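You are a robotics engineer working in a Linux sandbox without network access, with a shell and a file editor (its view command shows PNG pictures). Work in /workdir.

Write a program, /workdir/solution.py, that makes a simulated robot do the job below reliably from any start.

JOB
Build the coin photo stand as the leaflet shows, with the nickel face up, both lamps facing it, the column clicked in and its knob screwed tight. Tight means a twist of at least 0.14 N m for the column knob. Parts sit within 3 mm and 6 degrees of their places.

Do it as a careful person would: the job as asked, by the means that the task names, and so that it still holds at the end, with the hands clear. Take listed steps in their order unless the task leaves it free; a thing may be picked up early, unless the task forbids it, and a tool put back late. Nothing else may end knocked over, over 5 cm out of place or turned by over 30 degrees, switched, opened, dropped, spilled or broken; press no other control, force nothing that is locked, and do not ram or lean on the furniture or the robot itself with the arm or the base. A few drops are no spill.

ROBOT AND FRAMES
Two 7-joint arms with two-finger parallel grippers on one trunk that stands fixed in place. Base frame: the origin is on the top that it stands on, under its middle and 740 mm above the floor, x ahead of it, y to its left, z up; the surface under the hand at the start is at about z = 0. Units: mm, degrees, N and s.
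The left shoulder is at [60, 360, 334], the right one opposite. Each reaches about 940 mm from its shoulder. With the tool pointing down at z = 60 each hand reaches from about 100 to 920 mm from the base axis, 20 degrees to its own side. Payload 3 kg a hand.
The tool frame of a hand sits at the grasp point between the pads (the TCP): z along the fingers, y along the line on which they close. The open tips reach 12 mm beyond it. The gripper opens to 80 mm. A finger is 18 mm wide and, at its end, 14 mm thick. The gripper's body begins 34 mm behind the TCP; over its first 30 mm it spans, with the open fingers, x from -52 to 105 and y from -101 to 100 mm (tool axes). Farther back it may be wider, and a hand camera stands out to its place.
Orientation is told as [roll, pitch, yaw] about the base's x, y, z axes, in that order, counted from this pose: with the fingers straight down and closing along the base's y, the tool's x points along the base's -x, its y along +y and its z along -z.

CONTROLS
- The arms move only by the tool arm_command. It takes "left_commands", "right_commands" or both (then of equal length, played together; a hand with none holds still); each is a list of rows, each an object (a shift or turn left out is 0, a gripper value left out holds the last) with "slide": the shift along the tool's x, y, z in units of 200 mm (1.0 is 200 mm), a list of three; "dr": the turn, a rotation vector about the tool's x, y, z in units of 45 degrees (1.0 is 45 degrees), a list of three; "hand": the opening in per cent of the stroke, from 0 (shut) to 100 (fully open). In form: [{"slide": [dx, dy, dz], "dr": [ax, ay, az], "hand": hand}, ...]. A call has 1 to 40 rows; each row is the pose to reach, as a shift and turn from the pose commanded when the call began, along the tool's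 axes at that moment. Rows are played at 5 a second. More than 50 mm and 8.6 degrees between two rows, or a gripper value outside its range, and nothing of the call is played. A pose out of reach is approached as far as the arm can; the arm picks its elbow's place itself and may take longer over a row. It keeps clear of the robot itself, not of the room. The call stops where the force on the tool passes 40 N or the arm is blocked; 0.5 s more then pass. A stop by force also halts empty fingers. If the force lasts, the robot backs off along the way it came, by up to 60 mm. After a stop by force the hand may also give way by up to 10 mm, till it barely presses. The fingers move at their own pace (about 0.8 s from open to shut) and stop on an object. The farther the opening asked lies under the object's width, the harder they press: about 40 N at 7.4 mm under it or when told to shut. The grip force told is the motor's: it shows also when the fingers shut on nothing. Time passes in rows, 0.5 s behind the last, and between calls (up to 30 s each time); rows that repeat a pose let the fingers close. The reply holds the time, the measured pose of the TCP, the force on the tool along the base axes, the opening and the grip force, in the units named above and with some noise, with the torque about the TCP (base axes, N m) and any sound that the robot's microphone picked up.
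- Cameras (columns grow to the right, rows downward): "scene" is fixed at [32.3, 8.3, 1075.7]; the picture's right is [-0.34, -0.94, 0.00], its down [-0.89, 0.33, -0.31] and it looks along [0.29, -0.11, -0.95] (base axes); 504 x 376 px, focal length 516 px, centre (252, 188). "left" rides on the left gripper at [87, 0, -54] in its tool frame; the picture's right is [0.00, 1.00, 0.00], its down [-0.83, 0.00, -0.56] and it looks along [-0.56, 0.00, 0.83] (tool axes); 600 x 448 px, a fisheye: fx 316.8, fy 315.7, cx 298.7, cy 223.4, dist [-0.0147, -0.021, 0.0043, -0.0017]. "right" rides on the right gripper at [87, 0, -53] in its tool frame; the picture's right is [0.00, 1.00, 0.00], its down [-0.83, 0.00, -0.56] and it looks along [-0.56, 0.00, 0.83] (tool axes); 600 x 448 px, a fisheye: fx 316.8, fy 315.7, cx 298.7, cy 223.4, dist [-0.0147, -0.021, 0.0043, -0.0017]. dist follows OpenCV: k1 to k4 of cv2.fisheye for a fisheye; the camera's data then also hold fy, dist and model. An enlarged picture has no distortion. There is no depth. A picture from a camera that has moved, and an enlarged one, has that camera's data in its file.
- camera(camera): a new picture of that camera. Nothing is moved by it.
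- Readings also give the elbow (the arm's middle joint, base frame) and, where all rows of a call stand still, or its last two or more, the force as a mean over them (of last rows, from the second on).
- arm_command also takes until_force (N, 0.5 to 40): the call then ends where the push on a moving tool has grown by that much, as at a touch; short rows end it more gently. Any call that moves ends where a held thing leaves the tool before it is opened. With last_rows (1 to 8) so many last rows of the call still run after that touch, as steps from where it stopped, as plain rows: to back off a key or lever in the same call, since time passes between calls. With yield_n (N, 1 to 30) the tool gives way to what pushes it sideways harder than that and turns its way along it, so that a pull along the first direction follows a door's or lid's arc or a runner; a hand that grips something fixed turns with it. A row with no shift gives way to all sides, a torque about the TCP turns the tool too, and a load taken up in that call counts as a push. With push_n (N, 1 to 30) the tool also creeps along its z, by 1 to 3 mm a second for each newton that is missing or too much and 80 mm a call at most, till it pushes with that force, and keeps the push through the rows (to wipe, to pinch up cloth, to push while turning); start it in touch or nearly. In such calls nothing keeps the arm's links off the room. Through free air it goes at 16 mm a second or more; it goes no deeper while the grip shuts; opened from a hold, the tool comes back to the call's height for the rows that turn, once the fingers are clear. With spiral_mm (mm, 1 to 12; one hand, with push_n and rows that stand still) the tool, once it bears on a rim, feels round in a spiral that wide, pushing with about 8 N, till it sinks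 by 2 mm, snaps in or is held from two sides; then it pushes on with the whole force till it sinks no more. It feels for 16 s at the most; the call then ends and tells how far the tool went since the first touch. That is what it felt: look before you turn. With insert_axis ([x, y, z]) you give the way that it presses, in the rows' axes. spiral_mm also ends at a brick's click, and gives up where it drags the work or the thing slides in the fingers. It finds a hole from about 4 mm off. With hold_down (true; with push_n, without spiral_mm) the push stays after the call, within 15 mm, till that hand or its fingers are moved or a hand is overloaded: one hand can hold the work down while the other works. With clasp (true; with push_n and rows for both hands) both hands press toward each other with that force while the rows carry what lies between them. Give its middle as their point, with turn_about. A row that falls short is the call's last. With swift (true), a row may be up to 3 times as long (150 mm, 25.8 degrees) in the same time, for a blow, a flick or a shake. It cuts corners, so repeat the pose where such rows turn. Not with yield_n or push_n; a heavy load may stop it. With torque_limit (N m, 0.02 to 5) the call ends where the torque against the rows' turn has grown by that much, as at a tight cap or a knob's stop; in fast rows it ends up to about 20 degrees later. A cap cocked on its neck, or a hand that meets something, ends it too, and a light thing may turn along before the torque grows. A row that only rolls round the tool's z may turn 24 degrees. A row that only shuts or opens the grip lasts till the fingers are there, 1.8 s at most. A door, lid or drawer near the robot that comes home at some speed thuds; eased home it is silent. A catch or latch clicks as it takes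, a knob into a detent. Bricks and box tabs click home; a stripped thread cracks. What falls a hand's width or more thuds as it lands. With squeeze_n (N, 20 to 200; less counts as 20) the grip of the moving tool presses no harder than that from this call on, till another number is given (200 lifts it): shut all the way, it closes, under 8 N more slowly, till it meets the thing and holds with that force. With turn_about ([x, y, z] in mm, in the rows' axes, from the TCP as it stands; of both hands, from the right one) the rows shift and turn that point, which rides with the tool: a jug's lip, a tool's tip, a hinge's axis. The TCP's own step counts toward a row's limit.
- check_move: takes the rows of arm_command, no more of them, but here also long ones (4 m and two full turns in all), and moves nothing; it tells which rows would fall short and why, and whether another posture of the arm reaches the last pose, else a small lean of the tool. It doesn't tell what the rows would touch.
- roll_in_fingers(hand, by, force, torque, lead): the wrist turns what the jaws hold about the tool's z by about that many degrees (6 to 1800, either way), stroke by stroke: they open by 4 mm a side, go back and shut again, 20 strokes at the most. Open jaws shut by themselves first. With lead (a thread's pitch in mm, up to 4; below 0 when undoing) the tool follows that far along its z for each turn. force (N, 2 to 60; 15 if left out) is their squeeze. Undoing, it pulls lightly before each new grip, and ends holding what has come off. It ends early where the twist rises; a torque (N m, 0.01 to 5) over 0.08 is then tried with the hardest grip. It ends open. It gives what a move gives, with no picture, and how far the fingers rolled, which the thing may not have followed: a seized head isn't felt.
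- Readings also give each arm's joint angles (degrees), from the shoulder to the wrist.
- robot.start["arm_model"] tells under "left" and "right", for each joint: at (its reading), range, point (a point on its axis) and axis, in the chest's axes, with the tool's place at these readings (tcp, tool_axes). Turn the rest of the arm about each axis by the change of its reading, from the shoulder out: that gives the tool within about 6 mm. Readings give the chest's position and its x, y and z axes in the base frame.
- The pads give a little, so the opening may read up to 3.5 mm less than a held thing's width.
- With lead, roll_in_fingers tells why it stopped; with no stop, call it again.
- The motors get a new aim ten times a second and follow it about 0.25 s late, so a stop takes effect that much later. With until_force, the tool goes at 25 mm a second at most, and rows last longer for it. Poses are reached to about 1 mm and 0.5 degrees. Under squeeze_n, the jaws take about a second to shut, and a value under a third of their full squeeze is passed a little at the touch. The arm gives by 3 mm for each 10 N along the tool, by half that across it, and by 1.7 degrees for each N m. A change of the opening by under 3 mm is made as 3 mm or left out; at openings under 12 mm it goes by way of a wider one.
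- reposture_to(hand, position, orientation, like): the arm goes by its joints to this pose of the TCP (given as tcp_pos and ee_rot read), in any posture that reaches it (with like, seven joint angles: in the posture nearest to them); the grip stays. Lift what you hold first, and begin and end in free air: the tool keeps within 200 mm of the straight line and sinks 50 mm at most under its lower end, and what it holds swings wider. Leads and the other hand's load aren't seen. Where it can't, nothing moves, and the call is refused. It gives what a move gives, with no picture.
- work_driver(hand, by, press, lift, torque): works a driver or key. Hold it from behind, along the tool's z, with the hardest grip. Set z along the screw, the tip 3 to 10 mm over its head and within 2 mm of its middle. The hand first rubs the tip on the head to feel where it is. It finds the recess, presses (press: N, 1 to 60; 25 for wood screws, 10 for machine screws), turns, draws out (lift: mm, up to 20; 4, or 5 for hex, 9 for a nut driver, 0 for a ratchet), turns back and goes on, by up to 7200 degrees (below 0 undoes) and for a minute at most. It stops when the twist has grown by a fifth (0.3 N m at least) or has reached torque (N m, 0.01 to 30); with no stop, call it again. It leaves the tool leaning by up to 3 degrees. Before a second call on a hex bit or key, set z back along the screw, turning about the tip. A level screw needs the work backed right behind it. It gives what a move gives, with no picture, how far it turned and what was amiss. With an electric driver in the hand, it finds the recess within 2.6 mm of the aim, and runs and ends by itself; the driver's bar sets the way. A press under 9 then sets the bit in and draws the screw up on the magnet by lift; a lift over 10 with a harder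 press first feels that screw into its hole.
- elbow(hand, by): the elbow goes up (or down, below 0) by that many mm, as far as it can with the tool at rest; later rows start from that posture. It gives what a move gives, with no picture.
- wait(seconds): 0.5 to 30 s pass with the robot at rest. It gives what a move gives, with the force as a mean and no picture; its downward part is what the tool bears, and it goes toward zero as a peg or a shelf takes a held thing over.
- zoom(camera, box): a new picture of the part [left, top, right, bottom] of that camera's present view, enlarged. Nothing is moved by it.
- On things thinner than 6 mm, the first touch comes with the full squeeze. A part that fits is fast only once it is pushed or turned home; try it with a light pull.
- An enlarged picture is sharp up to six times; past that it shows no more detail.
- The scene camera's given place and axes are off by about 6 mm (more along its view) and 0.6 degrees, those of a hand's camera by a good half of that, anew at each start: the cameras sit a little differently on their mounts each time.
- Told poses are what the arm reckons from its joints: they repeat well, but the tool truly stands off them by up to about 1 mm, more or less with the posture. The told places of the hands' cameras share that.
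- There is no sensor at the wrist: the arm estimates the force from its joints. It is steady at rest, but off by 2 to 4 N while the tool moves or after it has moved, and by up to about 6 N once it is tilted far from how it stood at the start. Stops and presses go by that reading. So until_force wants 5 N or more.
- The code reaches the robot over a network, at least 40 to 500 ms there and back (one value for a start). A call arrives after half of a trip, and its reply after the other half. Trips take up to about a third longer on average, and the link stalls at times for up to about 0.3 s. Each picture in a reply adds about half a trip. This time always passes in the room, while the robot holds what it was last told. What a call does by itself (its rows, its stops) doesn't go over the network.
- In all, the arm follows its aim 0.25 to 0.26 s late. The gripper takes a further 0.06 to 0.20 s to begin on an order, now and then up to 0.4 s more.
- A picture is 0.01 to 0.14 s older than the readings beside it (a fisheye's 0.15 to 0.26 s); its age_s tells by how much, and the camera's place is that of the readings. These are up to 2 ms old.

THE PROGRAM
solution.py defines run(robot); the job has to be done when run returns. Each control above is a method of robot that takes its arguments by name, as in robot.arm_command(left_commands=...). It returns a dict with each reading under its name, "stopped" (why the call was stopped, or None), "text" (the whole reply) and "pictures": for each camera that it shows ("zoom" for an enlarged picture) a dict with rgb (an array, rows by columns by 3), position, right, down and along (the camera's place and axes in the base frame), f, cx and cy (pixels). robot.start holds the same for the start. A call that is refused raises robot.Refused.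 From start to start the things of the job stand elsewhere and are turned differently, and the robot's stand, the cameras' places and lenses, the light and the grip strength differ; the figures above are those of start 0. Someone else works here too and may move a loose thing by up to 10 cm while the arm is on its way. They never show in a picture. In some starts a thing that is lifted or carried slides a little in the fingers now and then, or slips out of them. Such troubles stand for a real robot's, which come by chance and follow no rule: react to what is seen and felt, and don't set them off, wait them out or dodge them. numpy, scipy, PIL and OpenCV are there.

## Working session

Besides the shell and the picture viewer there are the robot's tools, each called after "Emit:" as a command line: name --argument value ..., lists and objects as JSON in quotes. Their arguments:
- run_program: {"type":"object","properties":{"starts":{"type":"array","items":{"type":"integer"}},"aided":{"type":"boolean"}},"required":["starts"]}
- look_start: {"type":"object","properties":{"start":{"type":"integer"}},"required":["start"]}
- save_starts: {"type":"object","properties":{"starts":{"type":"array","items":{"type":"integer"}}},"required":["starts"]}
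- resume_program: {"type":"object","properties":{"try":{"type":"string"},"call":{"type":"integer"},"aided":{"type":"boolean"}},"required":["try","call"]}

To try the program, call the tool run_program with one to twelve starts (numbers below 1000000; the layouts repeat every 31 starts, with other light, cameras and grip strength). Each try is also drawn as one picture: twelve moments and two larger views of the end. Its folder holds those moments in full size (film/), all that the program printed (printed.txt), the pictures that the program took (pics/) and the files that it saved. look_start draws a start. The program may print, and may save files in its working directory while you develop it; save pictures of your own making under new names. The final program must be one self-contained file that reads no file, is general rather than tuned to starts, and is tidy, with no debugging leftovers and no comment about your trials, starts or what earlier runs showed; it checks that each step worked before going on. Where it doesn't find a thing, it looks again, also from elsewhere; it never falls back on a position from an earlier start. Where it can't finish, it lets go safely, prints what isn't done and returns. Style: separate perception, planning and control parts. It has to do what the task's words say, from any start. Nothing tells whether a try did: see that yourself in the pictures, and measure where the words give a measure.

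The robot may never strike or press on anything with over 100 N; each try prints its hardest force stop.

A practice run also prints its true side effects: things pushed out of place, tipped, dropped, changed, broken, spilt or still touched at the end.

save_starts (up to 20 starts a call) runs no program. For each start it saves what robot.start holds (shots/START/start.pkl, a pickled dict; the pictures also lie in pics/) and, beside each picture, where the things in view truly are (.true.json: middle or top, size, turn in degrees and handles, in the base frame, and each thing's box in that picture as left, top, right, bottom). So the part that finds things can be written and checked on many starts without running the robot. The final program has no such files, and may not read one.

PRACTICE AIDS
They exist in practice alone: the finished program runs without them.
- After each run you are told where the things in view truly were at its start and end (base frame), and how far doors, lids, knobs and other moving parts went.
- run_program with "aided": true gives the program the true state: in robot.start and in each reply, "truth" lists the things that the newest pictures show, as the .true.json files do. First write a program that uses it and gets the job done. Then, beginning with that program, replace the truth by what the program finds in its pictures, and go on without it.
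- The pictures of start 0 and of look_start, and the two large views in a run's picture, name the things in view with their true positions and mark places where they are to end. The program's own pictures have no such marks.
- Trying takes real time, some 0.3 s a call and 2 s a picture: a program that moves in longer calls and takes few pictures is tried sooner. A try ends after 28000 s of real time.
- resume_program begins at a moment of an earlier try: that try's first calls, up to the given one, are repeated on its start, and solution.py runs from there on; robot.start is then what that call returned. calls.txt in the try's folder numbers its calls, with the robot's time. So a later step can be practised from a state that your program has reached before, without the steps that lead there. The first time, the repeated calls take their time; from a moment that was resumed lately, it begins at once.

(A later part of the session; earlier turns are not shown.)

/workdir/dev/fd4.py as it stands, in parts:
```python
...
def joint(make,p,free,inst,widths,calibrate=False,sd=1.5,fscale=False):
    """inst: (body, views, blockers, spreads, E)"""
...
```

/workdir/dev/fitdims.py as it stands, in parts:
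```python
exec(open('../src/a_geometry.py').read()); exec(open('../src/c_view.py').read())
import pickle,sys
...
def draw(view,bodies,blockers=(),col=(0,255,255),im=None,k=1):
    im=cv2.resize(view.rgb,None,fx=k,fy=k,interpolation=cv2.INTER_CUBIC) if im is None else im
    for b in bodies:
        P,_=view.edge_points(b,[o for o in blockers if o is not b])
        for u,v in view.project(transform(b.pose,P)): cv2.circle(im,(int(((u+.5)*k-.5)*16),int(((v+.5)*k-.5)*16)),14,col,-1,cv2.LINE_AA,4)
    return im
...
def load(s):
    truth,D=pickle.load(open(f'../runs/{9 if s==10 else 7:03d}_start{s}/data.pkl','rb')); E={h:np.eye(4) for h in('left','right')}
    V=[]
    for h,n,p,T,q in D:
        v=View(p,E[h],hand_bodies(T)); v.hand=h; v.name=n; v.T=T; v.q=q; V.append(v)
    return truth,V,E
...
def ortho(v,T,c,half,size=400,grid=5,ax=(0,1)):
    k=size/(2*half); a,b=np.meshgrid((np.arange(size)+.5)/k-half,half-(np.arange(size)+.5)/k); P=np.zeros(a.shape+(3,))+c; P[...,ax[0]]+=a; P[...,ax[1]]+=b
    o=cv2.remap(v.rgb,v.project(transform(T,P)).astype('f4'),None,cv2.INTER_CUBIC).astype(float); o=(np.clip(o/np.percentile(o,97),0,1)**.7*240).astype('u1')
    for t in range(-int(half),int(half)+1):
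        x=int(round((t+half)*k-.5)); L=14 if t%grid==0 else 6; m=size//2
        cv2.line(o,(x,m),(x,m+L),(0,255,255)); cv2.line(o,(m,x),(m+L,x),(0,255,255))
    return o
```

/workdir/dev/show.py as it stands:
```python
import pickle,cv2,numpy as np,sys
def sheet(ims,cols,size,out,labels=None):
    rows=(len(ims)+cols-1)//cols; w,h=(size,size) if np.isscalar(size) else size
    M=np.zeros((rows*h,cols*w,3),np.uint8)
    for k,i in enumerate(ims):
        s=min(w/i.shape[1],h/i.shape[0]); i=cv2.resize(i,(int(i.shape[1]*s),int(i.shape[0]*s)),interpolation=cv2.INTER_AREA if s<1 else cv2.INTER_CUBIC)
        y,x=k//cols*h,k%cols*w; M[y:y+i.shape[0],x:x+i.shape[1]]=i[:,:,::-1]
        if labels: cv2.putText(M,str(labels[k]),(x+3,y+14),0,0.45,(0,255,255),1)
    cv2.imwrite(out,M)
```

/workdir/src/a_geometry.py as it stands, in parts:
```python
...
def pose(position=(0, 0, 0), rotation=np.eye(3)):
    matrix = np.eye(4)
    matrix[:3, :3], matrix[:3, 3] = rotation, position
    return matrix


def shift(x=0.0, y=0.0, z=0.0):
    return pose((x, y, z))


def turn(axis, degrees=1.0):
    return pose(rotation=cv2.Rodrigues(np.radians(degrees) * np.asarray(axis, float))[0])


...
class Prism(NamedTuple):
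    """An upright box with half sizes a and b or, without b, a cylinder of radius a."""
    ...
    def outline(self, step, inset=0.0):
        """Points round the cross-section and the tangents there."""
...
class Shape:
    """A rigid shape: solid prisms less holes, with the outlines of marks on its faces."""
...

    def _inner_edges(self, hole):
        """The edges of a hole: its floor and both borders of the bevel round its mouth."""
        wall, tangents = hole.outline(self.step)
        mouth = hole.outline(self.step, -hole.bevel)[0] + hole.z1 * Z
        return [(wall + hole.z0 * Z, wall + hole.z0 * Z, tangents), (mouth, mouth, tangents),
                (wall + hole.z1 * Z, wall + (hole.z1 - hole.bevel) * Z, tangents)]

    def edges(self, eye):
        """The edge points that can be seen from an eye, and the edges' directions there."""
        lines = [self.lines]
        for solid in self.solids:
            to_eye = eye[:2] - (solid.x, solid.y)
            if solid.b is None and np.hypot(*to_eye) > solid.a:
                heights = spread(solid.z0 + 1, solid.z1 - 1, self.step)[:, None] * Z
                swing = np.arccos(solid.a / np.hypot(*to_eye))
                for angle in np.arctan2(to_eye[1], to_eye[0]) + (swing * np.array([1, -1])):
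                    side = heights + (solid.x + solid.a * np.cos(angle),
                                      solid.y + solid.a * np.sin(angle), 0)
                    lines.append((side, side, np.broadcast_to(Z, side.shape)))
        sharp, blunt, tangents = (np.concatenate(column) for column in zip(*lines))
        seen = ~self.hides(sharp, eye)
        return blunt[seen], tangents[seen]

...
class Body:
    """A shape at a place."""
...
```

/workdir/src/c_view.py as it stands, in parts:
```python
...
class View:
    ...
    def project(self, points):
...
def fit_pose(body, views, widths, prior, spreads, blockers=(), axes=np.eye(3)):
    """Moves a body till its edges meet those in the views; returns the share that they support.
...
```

View /workdir/dev/m.png

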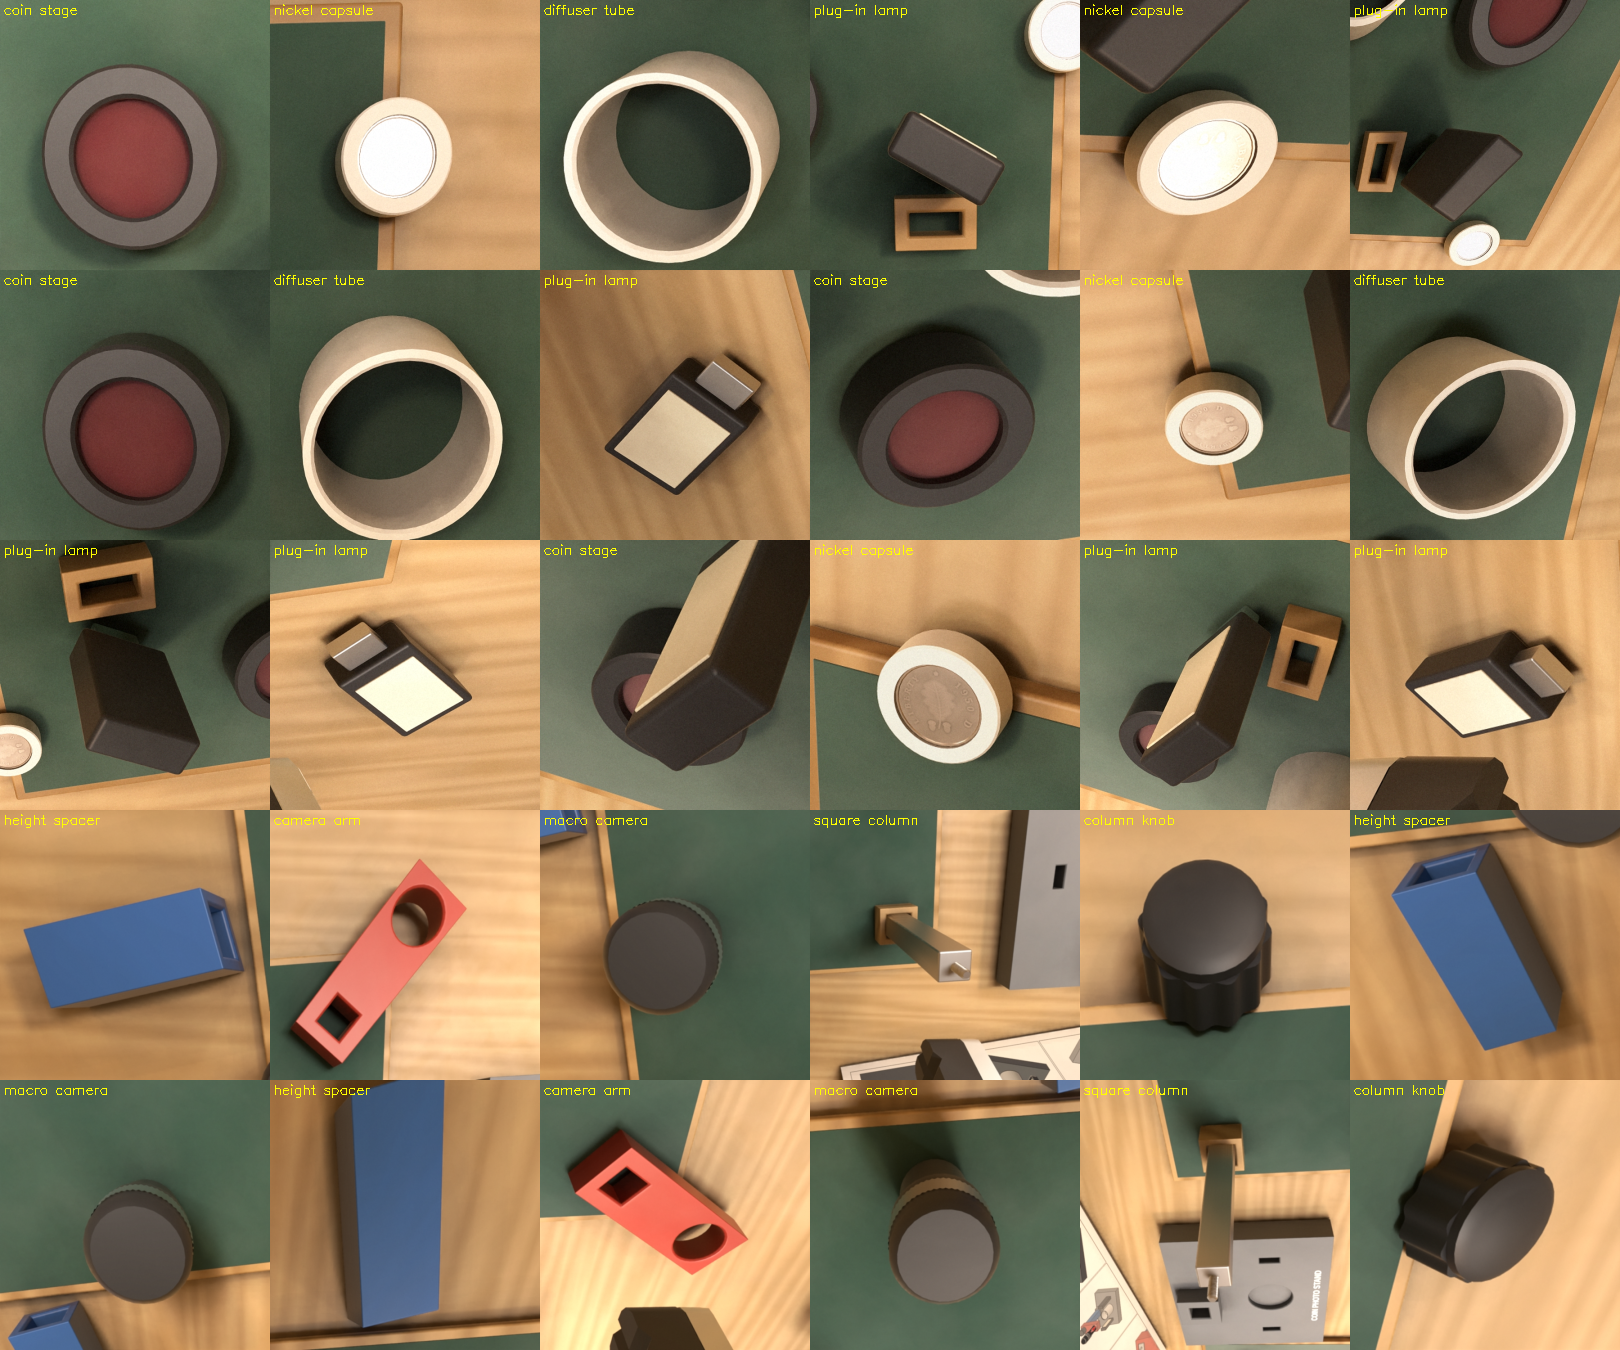

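View /workdir/start0/pics/000_scene.png

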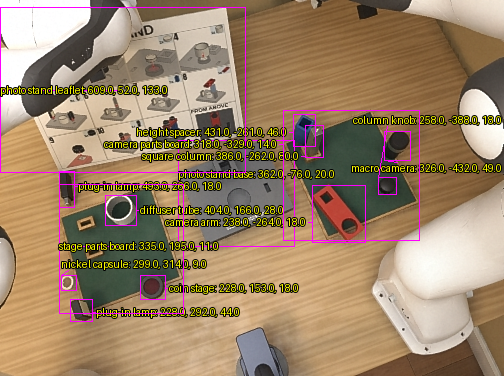

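```bash
cd /workdir/dev; cat > m1.py <<'E'
from fitdims import *
truth,V,E=load(3)
for t in truth: print(t)
VV=[v for v in V if v.distortion is None and 'base' not in v.name]
VV.sort(key=lambda v:v.name)
VV=[v for v in VV if v.name in('macro camera','square column','column knob','plug-in lamp','camera arm')]
sheet([v.rgb for v in VV[:30]],6,290,'m.png',[v.name for v in VV])
E
python m1.py; ls ../runs/00[2-6]*/pics | head -80
```

```text
{'name': 'photo stand base', 'centre': [290.0, -156.0, 20.0], 'size': [200.0, 170.0, 40.0], 'yaw': 94.0, 'tilt': 0, 'foot_top_z': [0.0, 40.0]}
{'name': 'coin stage', 'centre': [303.0, 33.0, 18.0], 'size': [48.0, 48.0, 20.0], 'yaw': 150.0, 'tilt': 0, 'foot_top_z': [8.0, 28.0]}
{'name': 'nickel capsule', 'centre': [207.0, 229.0, 5.0], 'size': [30.0, 30.0, 10.0], 'yaw': -112.0, 'tilt': 0, 'foot_top_z': [0.0, 10.0]}
{'name': 'diffuser tube', 'centre': [402.0, 49.0, 28.0], 'size': [56.0, 56.0, 40.0], 'yaw': -63.0, 'tilt': 0, 'foot_top_z': [8.0, 48.0]}
{'name': 'plug-in lamp', 'centre': [311.0, 183.0, 44.0], 'size': [36.0, 16.0, 72.0], 'yaw': -84.0, 'tilt': 0, 'foot_top_z': [8.0, 80.0]}
{'name': 'plug-in lamp', 'centre': [508.0, 175.0, 18.0], 'size': [36.0, 16.0, 72.0], 'yaw': 176.0, 'tilt': 90, 'foot_top_z': [0.0, 36.0]}
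{'name': 'height spacer', 'centre': [320.0, -522.0, 46.0], 'size': [32.0, 32.0, 75.0], 'yaw': 28.0, 'tilt': 0, 'foot_top_z': [8.0, 83.0]}
{'name': 'camera arm', 'centre': [320.0, -328.0, 18.0], 'size': [44.0, 120.0, 20.0], 'yaw': -124.0, 'tilt': 0, 'foot_top_z': [8.0, 28.0]}
{'name': 'macro camera', 'centre': [514.0, -430.0, 19.0], 'size': [40.0, 40.0, 81.0], 'yaw': 115.0, 'tilt': 85, 'foot_top_z': [-8.0, 46.0]}
{'name': 'square column', 'centre': [405.0, -355.0, 80.0], 'size': [20.0, 20.0, 143.0], 'yaw': -90.0, 'tilt': 0, 'foot_top_z': [8.0, 151.0]}
{'name': 'column knob', 'centre': [232.0, -497.0, 18.0], 'size': [34.0, 34.0, 20.0], 'yaw': -12.0, 'tilt': 0, 'foot_top_z': [8.0, 28.0]}
{'name': 'photo stand leaflet', 'centre': [616.0, -95.0, 133.0], 'size': [420.0, 193.0, 265.0], 'yaw': -101.0, 'tilt': 0, 'foot_top_z': [0.0, 265.0]}
{'name': 'camera parts board', 'centre': [335.0, -420.0, 14.0], 'size': [220.0, 240.0, 28.0], 'yaw': -90.0, 'tilt': 0, 'foot_top_z': [0.0, 28.0]}
{'name': 'stage parts board', 'centre': [335.0, 95.0, 11.0], 'size': [210.0, 220.0, 22.0], 'yaw': -90.0, 'tilt': 0, 'foot_top_z': [0.0, 23.0]}
../runs/002_start1/pics:
000_left.json
000_left.png
000_right.json
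000_right.png
000_scene.json
000_scene.png

../runs/003_start15/pics:
000_left.json
000_left.png
000_right.json
000_right.png
000_scene.json
000_scene.png
002_zoom.json
002_zoom.png
003_zoom.json
003_zoom.png
004_zoom.json
004_zoom.png
005_zoom.json
005_zoom.png
006_zoom.json
006_zoom.png
007_zoom.json
007_zoom.png
008_zoom.json
008_zoom.png
009_zoom.json
009_zoom.png
010_zoom.json
010_zoom.png
011_zoom.json
011_zoom.png

../runs/004_start15/pics:
000_left.json
000_left.png
000_right.json
000_right.png
000_scene.json
000_scene.png
004_left.json
004_left.png
007_right.json
007_right.png
009_left.json
009_left.png
010_zoom.json
010_zoom.png
013_left.json
013_left.png
014_zoom.json
014_zoom.png
016_left.json
016_left.png
017_zoom.json
017_zoom.png
020_left.json
020_left.png
021_zoom.json
021_zoom.png

../runs/005_start15/pics:
000_left.json
000_left.png
000_right.json
000_right.png
000_scene.json
000_scene.png
007_zoom.json
007_zoom.png
008_zoom.json
008_zoom.png
013_zoom.json
013_zoom.png
014_zoom.json
014_zoom.png
017_zoom.json
```

View /workdir/dev/m.png

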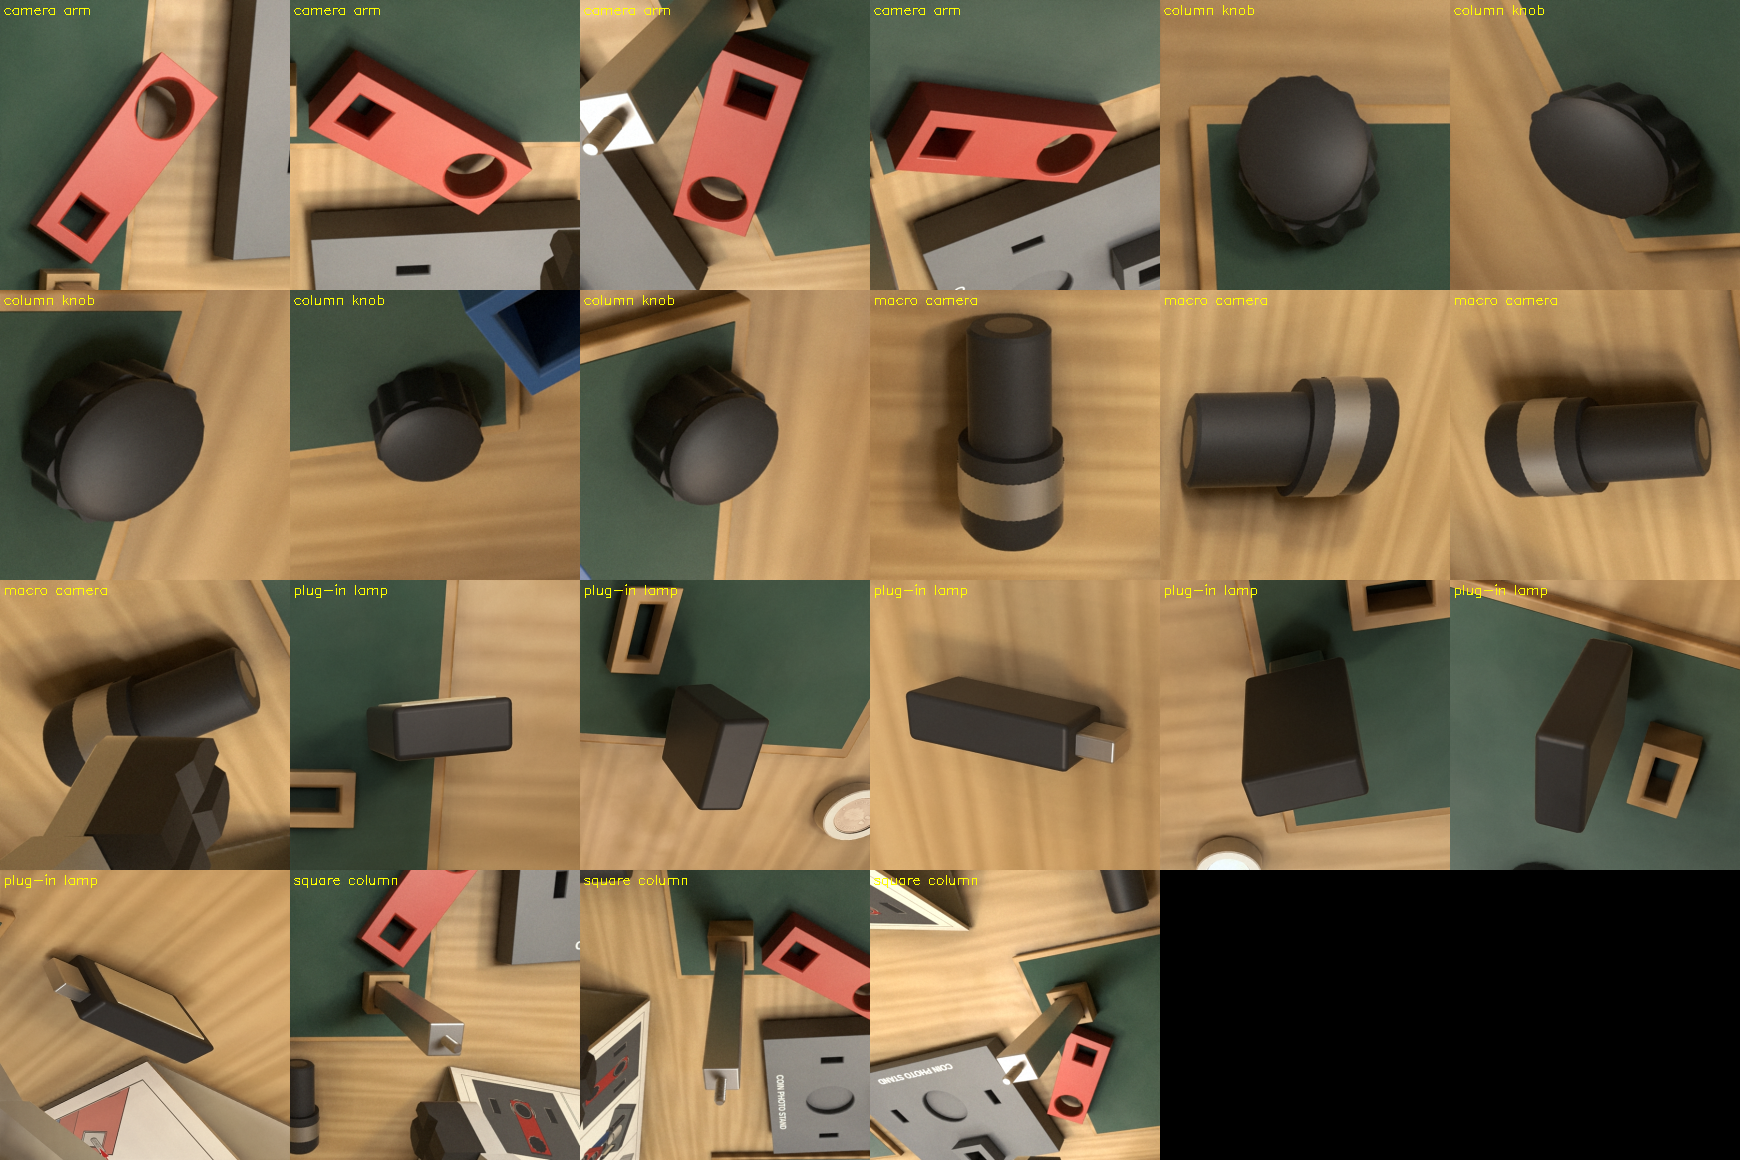

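```bash
cd /workdir/dev; python - <<'E'
s=open('../src/a_geometry.py').read()
old=s[s.index('    def _inner_edges'):s.index('    def edges(self, eye)')]
new='''    def _inner_edges(self, hole):
        """The edges of a hole: its floor and the foot of the bevel round its mouth."""
        wall, tangents = hole.outline(self.step)
        return [(wall + hole.z0 * Z, wall + hole.z0 * Z, tangents),
                (wall + hole.z1 * Z, wall + (hole.z1 - hole.bevel) * Z, tangents)]

'''
open('../src/a_geometry.py','w').write(s.replace(old,new))
E
cat > fd5.py <<'E'
from fd4 import *
cal=dict(zip((15,3,10),pickle.load(open('cal.pkl','rb'))))
def ring(r,z,step=2.1):
    p,t=Prism(r,None,0,0).outline(step); return p+z*Z,t
def stage(r,h,hr,hz,hb,b): return Shape([Prism(r,None,0,h,bevel=b)],[Prism(hr,None,hz,h,bevel=hb)],step=2.1)
def capsule(r,h,cr,cz,b): return Shape([Prism(r,None,0,h,bevel=b)],marks=[(ring(cr,cz)[0],ring(cr,cz)[1])],step=2.1)
def tube(r,h,hr,hb,b): return Shape([Prism(r,None,0,h,bevel=b)],[Prism(hr,None,0,h,bevel=hb)],step=2.1)
def panel(a,z0,z1,y):
    p,t=Prism(a,(z1-z0)/2,0,0).outline(2.1); return p[:,[0,2,1]]+(0,y,(z0+z1)/2),t[:,[0,2,1]]
def lamp(a,b,z0,h,pa,pb,bev,qa,q0,q1,qy): return Shape([Prism(a,b,z0,h,bevel=bev),Prism(pa,pb,0,z0)],marks=[panel(qa,q0,q1,qy)],step=2.1)
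def spacer(a,h,ha,hb): return Shape([Prism(a,a,0,h)],[Prism(ha,ha,0,h,bevel=hb)],step=2.1)
def arm(a,b,h,sa,sy,r,ry,hb): return Shape([Prism(a,b,0,h)],[Prism(sa,sa,0,h,0,sy,hb),Prism(r,None,0,h,0,ry,hb)],step=2.1)
def camera(r,z0,R,h,b,b2,m0,m1): return Shape([Prism(r,None,0,z0,bevel=b),Prism(R,None,z0,h-3),Prism(R-b2,None,h-3,h)],marks=[ring(R+.1,m0),ring(R+.1,m1)],step=2.1)
def column(a,h,r,H,b): return Shape([Prism(a,a,0,h,bevel=b),Prism(r,None,h,H)],step=2.1)
def knob(r,h,r2,h2): return Shape([Prism(r,None,0,h),Prism(r2,None,h,h2)],step=2.1)
P={'coin stage':(stage,dict(r=24,h=20,hr=15.4,hz=15,hb=1,b=.5)),'nickel capsule':(capsule,dict(r=15,h=10,cr=10.6,cz=10,b=.3)),'diffuser tube':(tube,dict(r=28,h=40,hr=24.6,hb=1,b=.2)),
'plug-in lamp':(lamp,dict(a=18,b=8,z0=14,h=72,pa=10,pb=4,bev=1,qa=15,q0=26,q1=68,qy=8.3)),'height spacer':(spacer,dict(a=16,h=75,ha=10.5,hb=1.2)),'camera arm':(arm,dict(a=22,b=60,h=20,sa=10.4,sy=38,r=15.4,ry=-39,hb=1.2)),
'macro camera':(camera,dict(r=15,z0=45,R=20,h=81,b=1,b2=3,m0=52,m1=67)),'square column':(column,dict(a=10,h=130,r=3,H=143,b=.3)),'column knob':(knob,dict(r=16.5,h=15,r2=15.5,h2=17.5))}
DATA={}
for s in (15,3):
    truth,V,E=load(s)
    for h in E: E[h][:]=cal[s][h]
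    DATA[s]=truth,V,E
ims=[]
for name in sys.argv[1:]:
    name=[n for n in P if name in n][0]; make,p=P[name]; inst=[]
    for s,(truth,V,E) in DATA.items():
        for t in truth:
            if t['name']!=name: continue
            sh=make(**p); c=np.array(t['centre']); VV=[v for v in V if v.name==name and np.linalg.norm(v.project(c[None])[0]-300)<200]
            best=None
            if t['tilt']==0: Rs=[turn(Z,t['yaw']+k) for k in (0,180)]
            elif t['tilt']<40: Rs=[turn(Z,a)@turn(X,t['tilt']) for a in range(0,360,30)]
            else: Rs=[turn(Z,t['yaw']+a)@turn(X,t['tilt'])@turn(Z,k) for a in (0,90,180,270) for k in (0,90,180,270)]
            for R in Rs:
                T=pose(c)@R@pose(-sh.centre); b=Body(sh,T.copy()); sc=fit_pose(b,VV,(2,1,.6),T,[1,1,1,1,1,2] if t['tilt']==0 or t['tilt']>40 else [1,1,1,8,8,8])
                if best is None or sc>best[0]: best=sc,b,T
            print(name,s,t['tilt'],'score',round(best[0],2),(best[1].centre-c))
            inst.append((best[1],VV,(),[1,1,.5,.3,.3,2] if t['tilt']==0 else [1,1,1,3,3,3],E,best[2] if t['tilt']==0 else best[1].pose.copy()))
    joint(make,p,list(p),inst,(1.5,1,.6,.4,.3))
    for i in inst:
        print('   ',i[0].centre)
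    ims+=[draw(v,[i[0]]) for i in inst for v in i[1][1:3]][:4]
sheet(ims,4,420,'m.png')
E
python fd5.py stage capsule tube lamp
```

```text
coin stage 15 0 score 0.66 [-0.7  -0.18 -1.69]
coin stage 3 0 score 0.74 [ 0.83 -0.34  0.47]
{'r': 23.95, 'h': 18.76, 'hr': 15.63, 'hz': 15.89, 'hb': 0.13, 'b': 0.04} [0.53 0.68]
    [290.29 278.    16.47]
    [303.87  32.55  18.28]
nickel capsule 15 0 score 0.85 [ 0.04 -0.23 -0.93]
nickel capsule 3 0 score 0.84 [-0.36 -0.18  0.15]
{'r': 14.89, 'h': 9.27, 'cr': 10.22, 'cz': 9.34, 'b': -0.11} [0.75 0.77]
    [263.06 398.77  12.27]
    [206.59 228.81   5.17]
diffuser tube 15 0 score 0.86 [-0.65  0.05 -0.86]
diffuser tube 3 0 score 0.83 [0.83 0.14 1.29]
{'r': 27.97, 'h': 39.83, 'hr': 24.77, 'hb': 1.09, 'b': -0.1} [0.68 0.71]
    [369.32 259.04  27.05]
    [402.95  49.09  29.27]
plug-in lamp 15 0 score 0.75 [-0.54  0.81 -1.17]
plug-in lamp 15 90 score 0.75 [-0.69  0.3  -1.43]
plug-in lamp 3 0 score 0.77 [ 0.42 -0.54  0.65]
plug-in lamp 3 90 score 0.72 [ 0.82 -0.31  0.16]
{'a': 18.02, 'b': 8.32, 'z0': 13.95, 'h': 71.74, 'pa': 9.9, 'pb': 3.84, 'bev': 1.27, 'qa': 15.5, 'q0': 25.87, 'q1': 67.86, 'qy': 8.2} [0.57 0.63 0.64 0.65]
    [308.41 347.84  43.12]
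    [167.05 182.08   6.36]
    [311.39 182.35  44.46]
    [508.83 174.74  18.26]
```

View /workdir/dev/m.png

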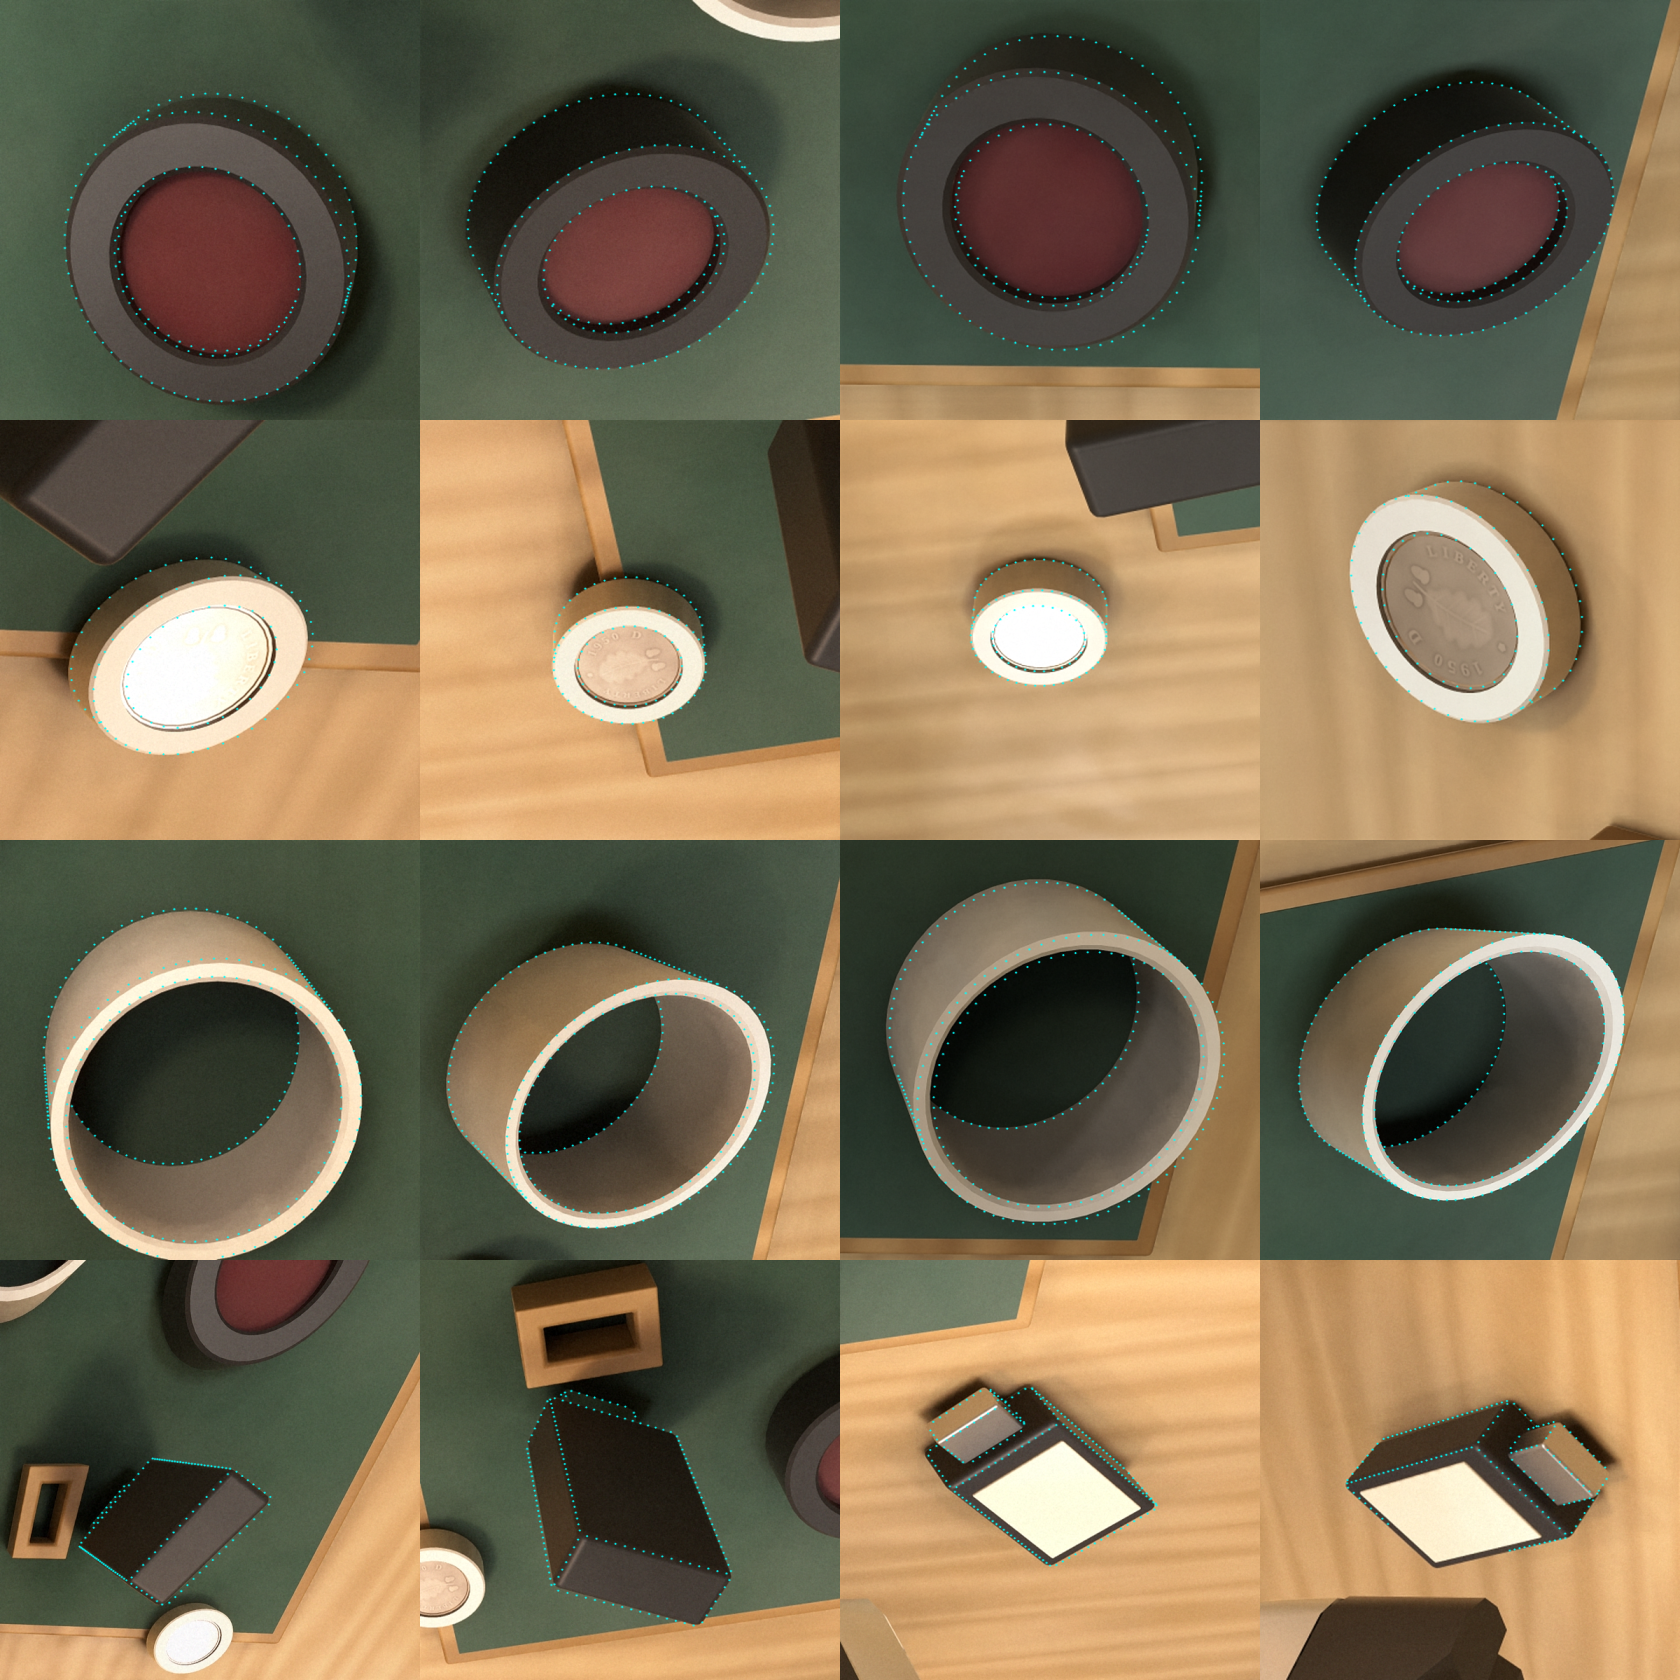

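```bash
cd /workdir/dev; python fd5.py spacer "camera arm" macro "square column" knob
```

```text
height spacer 15 90 score 0.62 [-1.35 -0.45 -2.02]
height spacer 3 0 score 0.8 [ 1.37 -0.05  0.08]
{'a': 15.91, 'h': 74.69, 'ha': 10.44, 'hb': 1.03} [0.43 0.7 ]
    [ 318.51 -372.25   13.58]
    [ 321.43 -522.04   46.08]
camera arm 15 0 score 0.58 [-2.16 -1.07 -2.1 ]
camera arm 3 0 score 0.79 [ 0.41  0.05 -0.18]
{'a': 21.92, 'b': 59.88, 'h': 19.6, 'sa': 10.43, 'sy': 39.91, 'r': 16.93, 'ry': -37.66, 'hb': 0.72} [0.52 0.73]
    [ 230.66 -131.81   16.1 ]
    [ 320.42 -328.09   17.98]
macro camera 15 0 score 0.58 [-0.95 -0.67 -2.3 ]
macro camera 3 85 score 0.28 [ 0.47 -1.7   0.8 ]
{'r': 15.66, 'z0': 44.21, 'R': 20.0, 'h': 79.75, 'b': -0.46, 'b2': 3.0, 'm0': 50.11, 'm1': 66.08} [0.43 0.24]
    [ 371.88 -287.2    47.23]
    [ 514.93 -431.75   20.3 ]
square column 15 0 score 0.59 [-1.98  0.29 -2.88]
square column 3 0 score 0.69 [ 0.65  0.79 -0.37]
{'a': 10.06, 'h': 128.6, 'r': 2.77, 'H': 141.7, 'b': 0.84} [0.48 0.58]
    [ 404.94 -144.93   78.18]
    [ 405.7  -354.16   80.38]
column knob 15 20 score 0.58 [-0.03 -1.15 -1.46]
column knob 3 0 score 0.64 [ 1.12 -0.62 -0.15]
{'r': 16.9, 'h': 15.48, 'r2': 16.33, 'h2': 17.51} [0.4  0.58]
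    [ 212.55 -250.12   12.99]
    [ 233.2  -497.6    17.35]
```

View /workdir/dev/m.png

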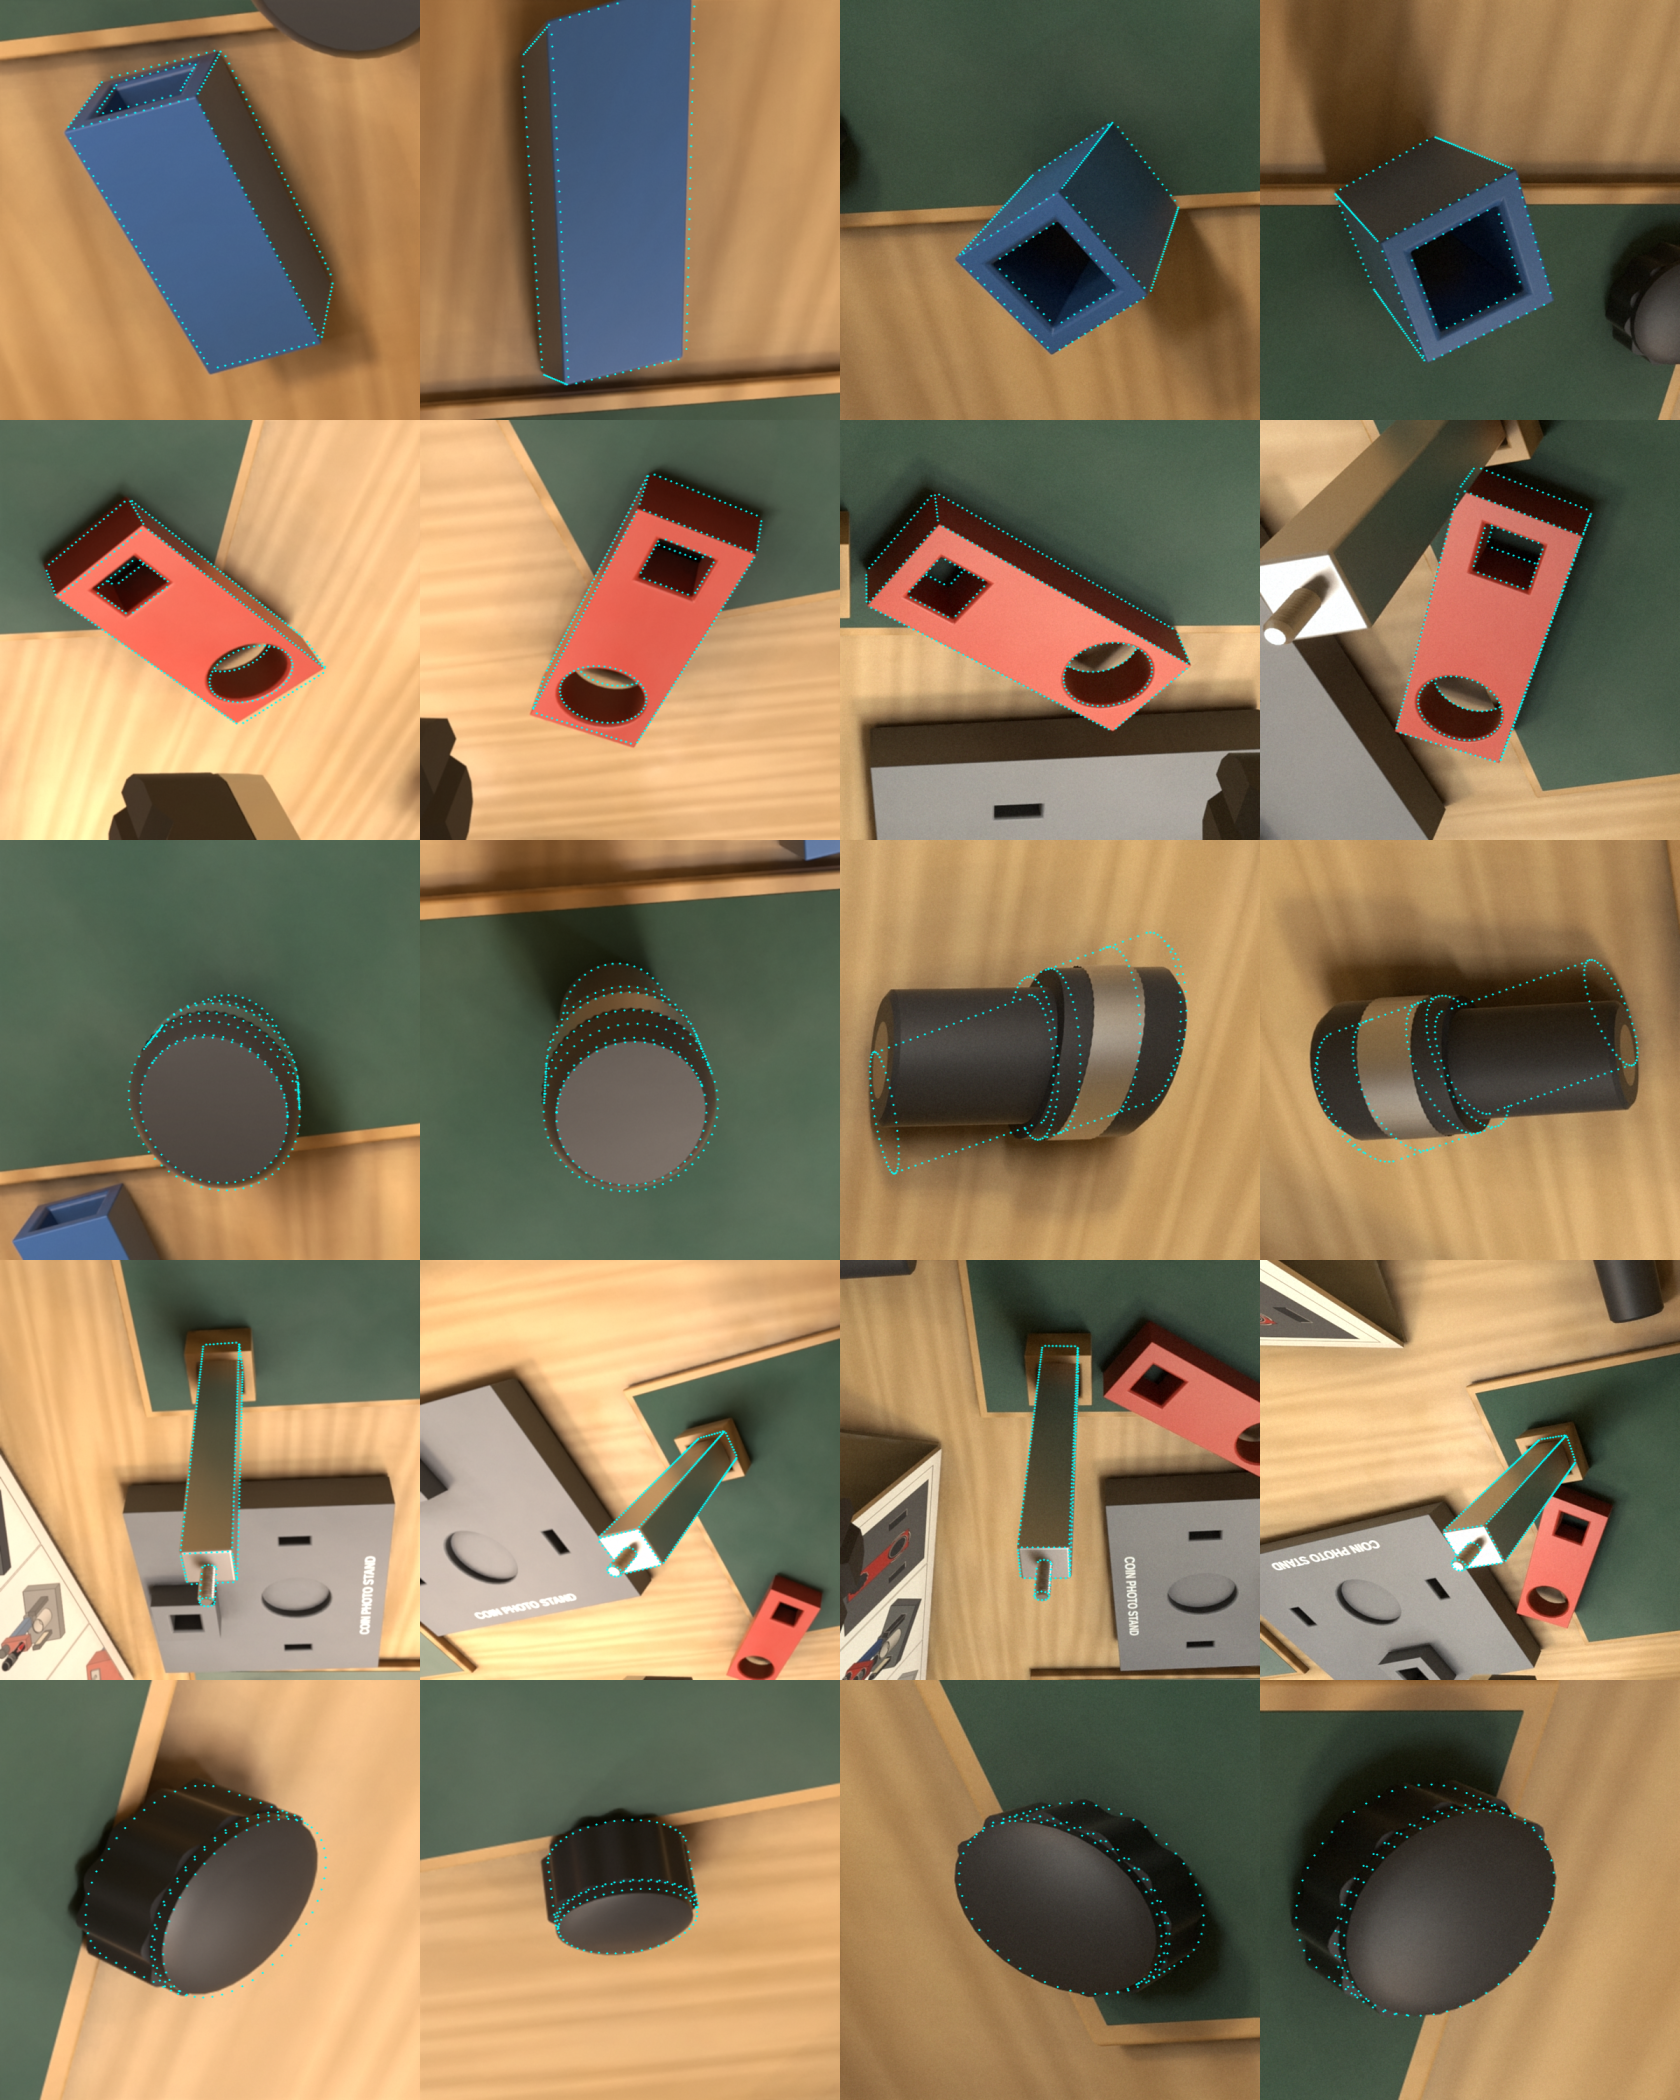

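```bash
cd /workdir/dev; sed -i 's/for a in (0,90,180,270) for k in (0,90,180,270)\]/for a in range(0,360,10) for k in (0,)]/' fd5.py; python fd5.py macro; cat ../solution.py | tail -32; cat > m1.py <<'E'
from fd4 import *
cal=dict(zip((15,3,10),pickle.load(open('cal.pkl','rb'))))
ims=[]
for s in (3,15):
    truth,V,E=load(s)
    for h in E: E[h][:]=cal[s][h]
    for n,z in (('stage parts',22),('camera parts',28)):
        t=[t for t in truth if n in t['name']][0]; T=shift(*t['centre'][:2],0)@turn(Z,t['yaw'])
        v=min([v for v in V if v.name=='wide'],key=lambda v:np.linalg.norm(v.pose[:2,3]-T[:2,3]))
        ims.append(ortho(v,T,(0,0,z),130,780,10))
sheet(ims,2,780,'m2.png')
E
python m1.py
```

```text
macro camera 15 0 score 0.58 [-0.95 -0.67 -2.3 ]
macro camera 3 85 score 0.64 [0.61 0.58 1.66]
{'r': 15.92, 'z0': 44.67, 'R': 20.1, 'h': 80.21, 'b': -0.09, 'b2': 3.09, 'm0': 52.68, 'm1': 66.84} [0.42 0.63]
    [ 371.85 -287.15   46.98]
    [ 514.76 -429.53   20.26]
def repo(b,h,T,q=None):
    q=best(h,T) if q is None else q
    if q is None: print('no ik',T[:3,3]); return False
    t=time.time()
    try: b.last=b.r.reposture_to(hand=h,position=T[:3,3].tolist(),orientation=Rot.from_matrix(T[:3,:3]@R0).as_euler('xyz',degrees=True).tolist(),like=q.tolist())
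    except b.r.Refused as e: print('refused',h,T[:3,3].round(),q.round(),e); return False
    D=inv(T)@b.T(h)
    print('repo',h,T[:3,3].round(),'err',D[:3,3].round(1),'q',q.round(),'dq',(b.last[h+'_joint angles']-q).round(1),b.last['stopped'],'t %.1f rt %.1f'%(b.last['time'],time.time()-t)); return True
def run(robot):
    import builtins
    log=open('log.txt','w'); pr=builtins.print
    builtins.print=lambda *a,**k: pr(*a,file=log,flush=True)
    b=Bot(robot); np.set_printoptions(suppress=True,linewidth=200)
    truth=robot.start['truth']; data=[]
    if isinstance(truth,dict): truth=truth['things']
    g={t['name']:t for t in truth}; t=g['photo stand base']; B=pose([*t['centre'][:2],0],Rot.from_euler('z',t['yaw'],degrees=True).as_matrix())
    w=lambda p:B[:3,:3]@p+B[:3,3]
    for h,y in (('left',400),('right',-400)):
        p=b.T(h)[:3,3].copy(); p[2]=max(p[2],340); b.go(h,tool(p)); repo(b,h,tool([430,y,360]))
    h='left'; c=w([0,0,22]); repo(b,h,tool([400,c[1]+100,300]))
    for yaw,pitch,d,off in ((0,22,230,-12),(-60,0,240,-10),(-120,0,220,-20),(-190,0,220,-25),(-100,0,170,0),(0,0,170,-25)):
        if repo(b,h,look_at(c,d,yaw,pitch,off)):
            for k in range(3):
                b.last=robot.wait(seconds=0.5); p=b.cam(h); print('told',b.last[h+'_tcp_pos'],b.last[h+'_ee_rot'],p['position'],p['along'])
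                if yaw: break
            data.append((h,'photo stand base',p,b.T(h),b.last[h+'_joint angles']))
            data.append((h,'photo stand base',b.zoom_at(h,c,95),b.T(h),b.last[h+'_joint angles']))
            for n,p,r in (('rec',[0,-20,22],28),('slot',[66,-20,22],20),('sock',[0,55,40],26)):
                try: data.append((h,n,b.zoom_at(h,w(p),r),b.T(h),b.last[h+'_joint angles']))
                except robot.Refused as e: print(e)
    pickle.dump((truth,data),open('data.pkl','wb'))
    builtins.print=pr
```

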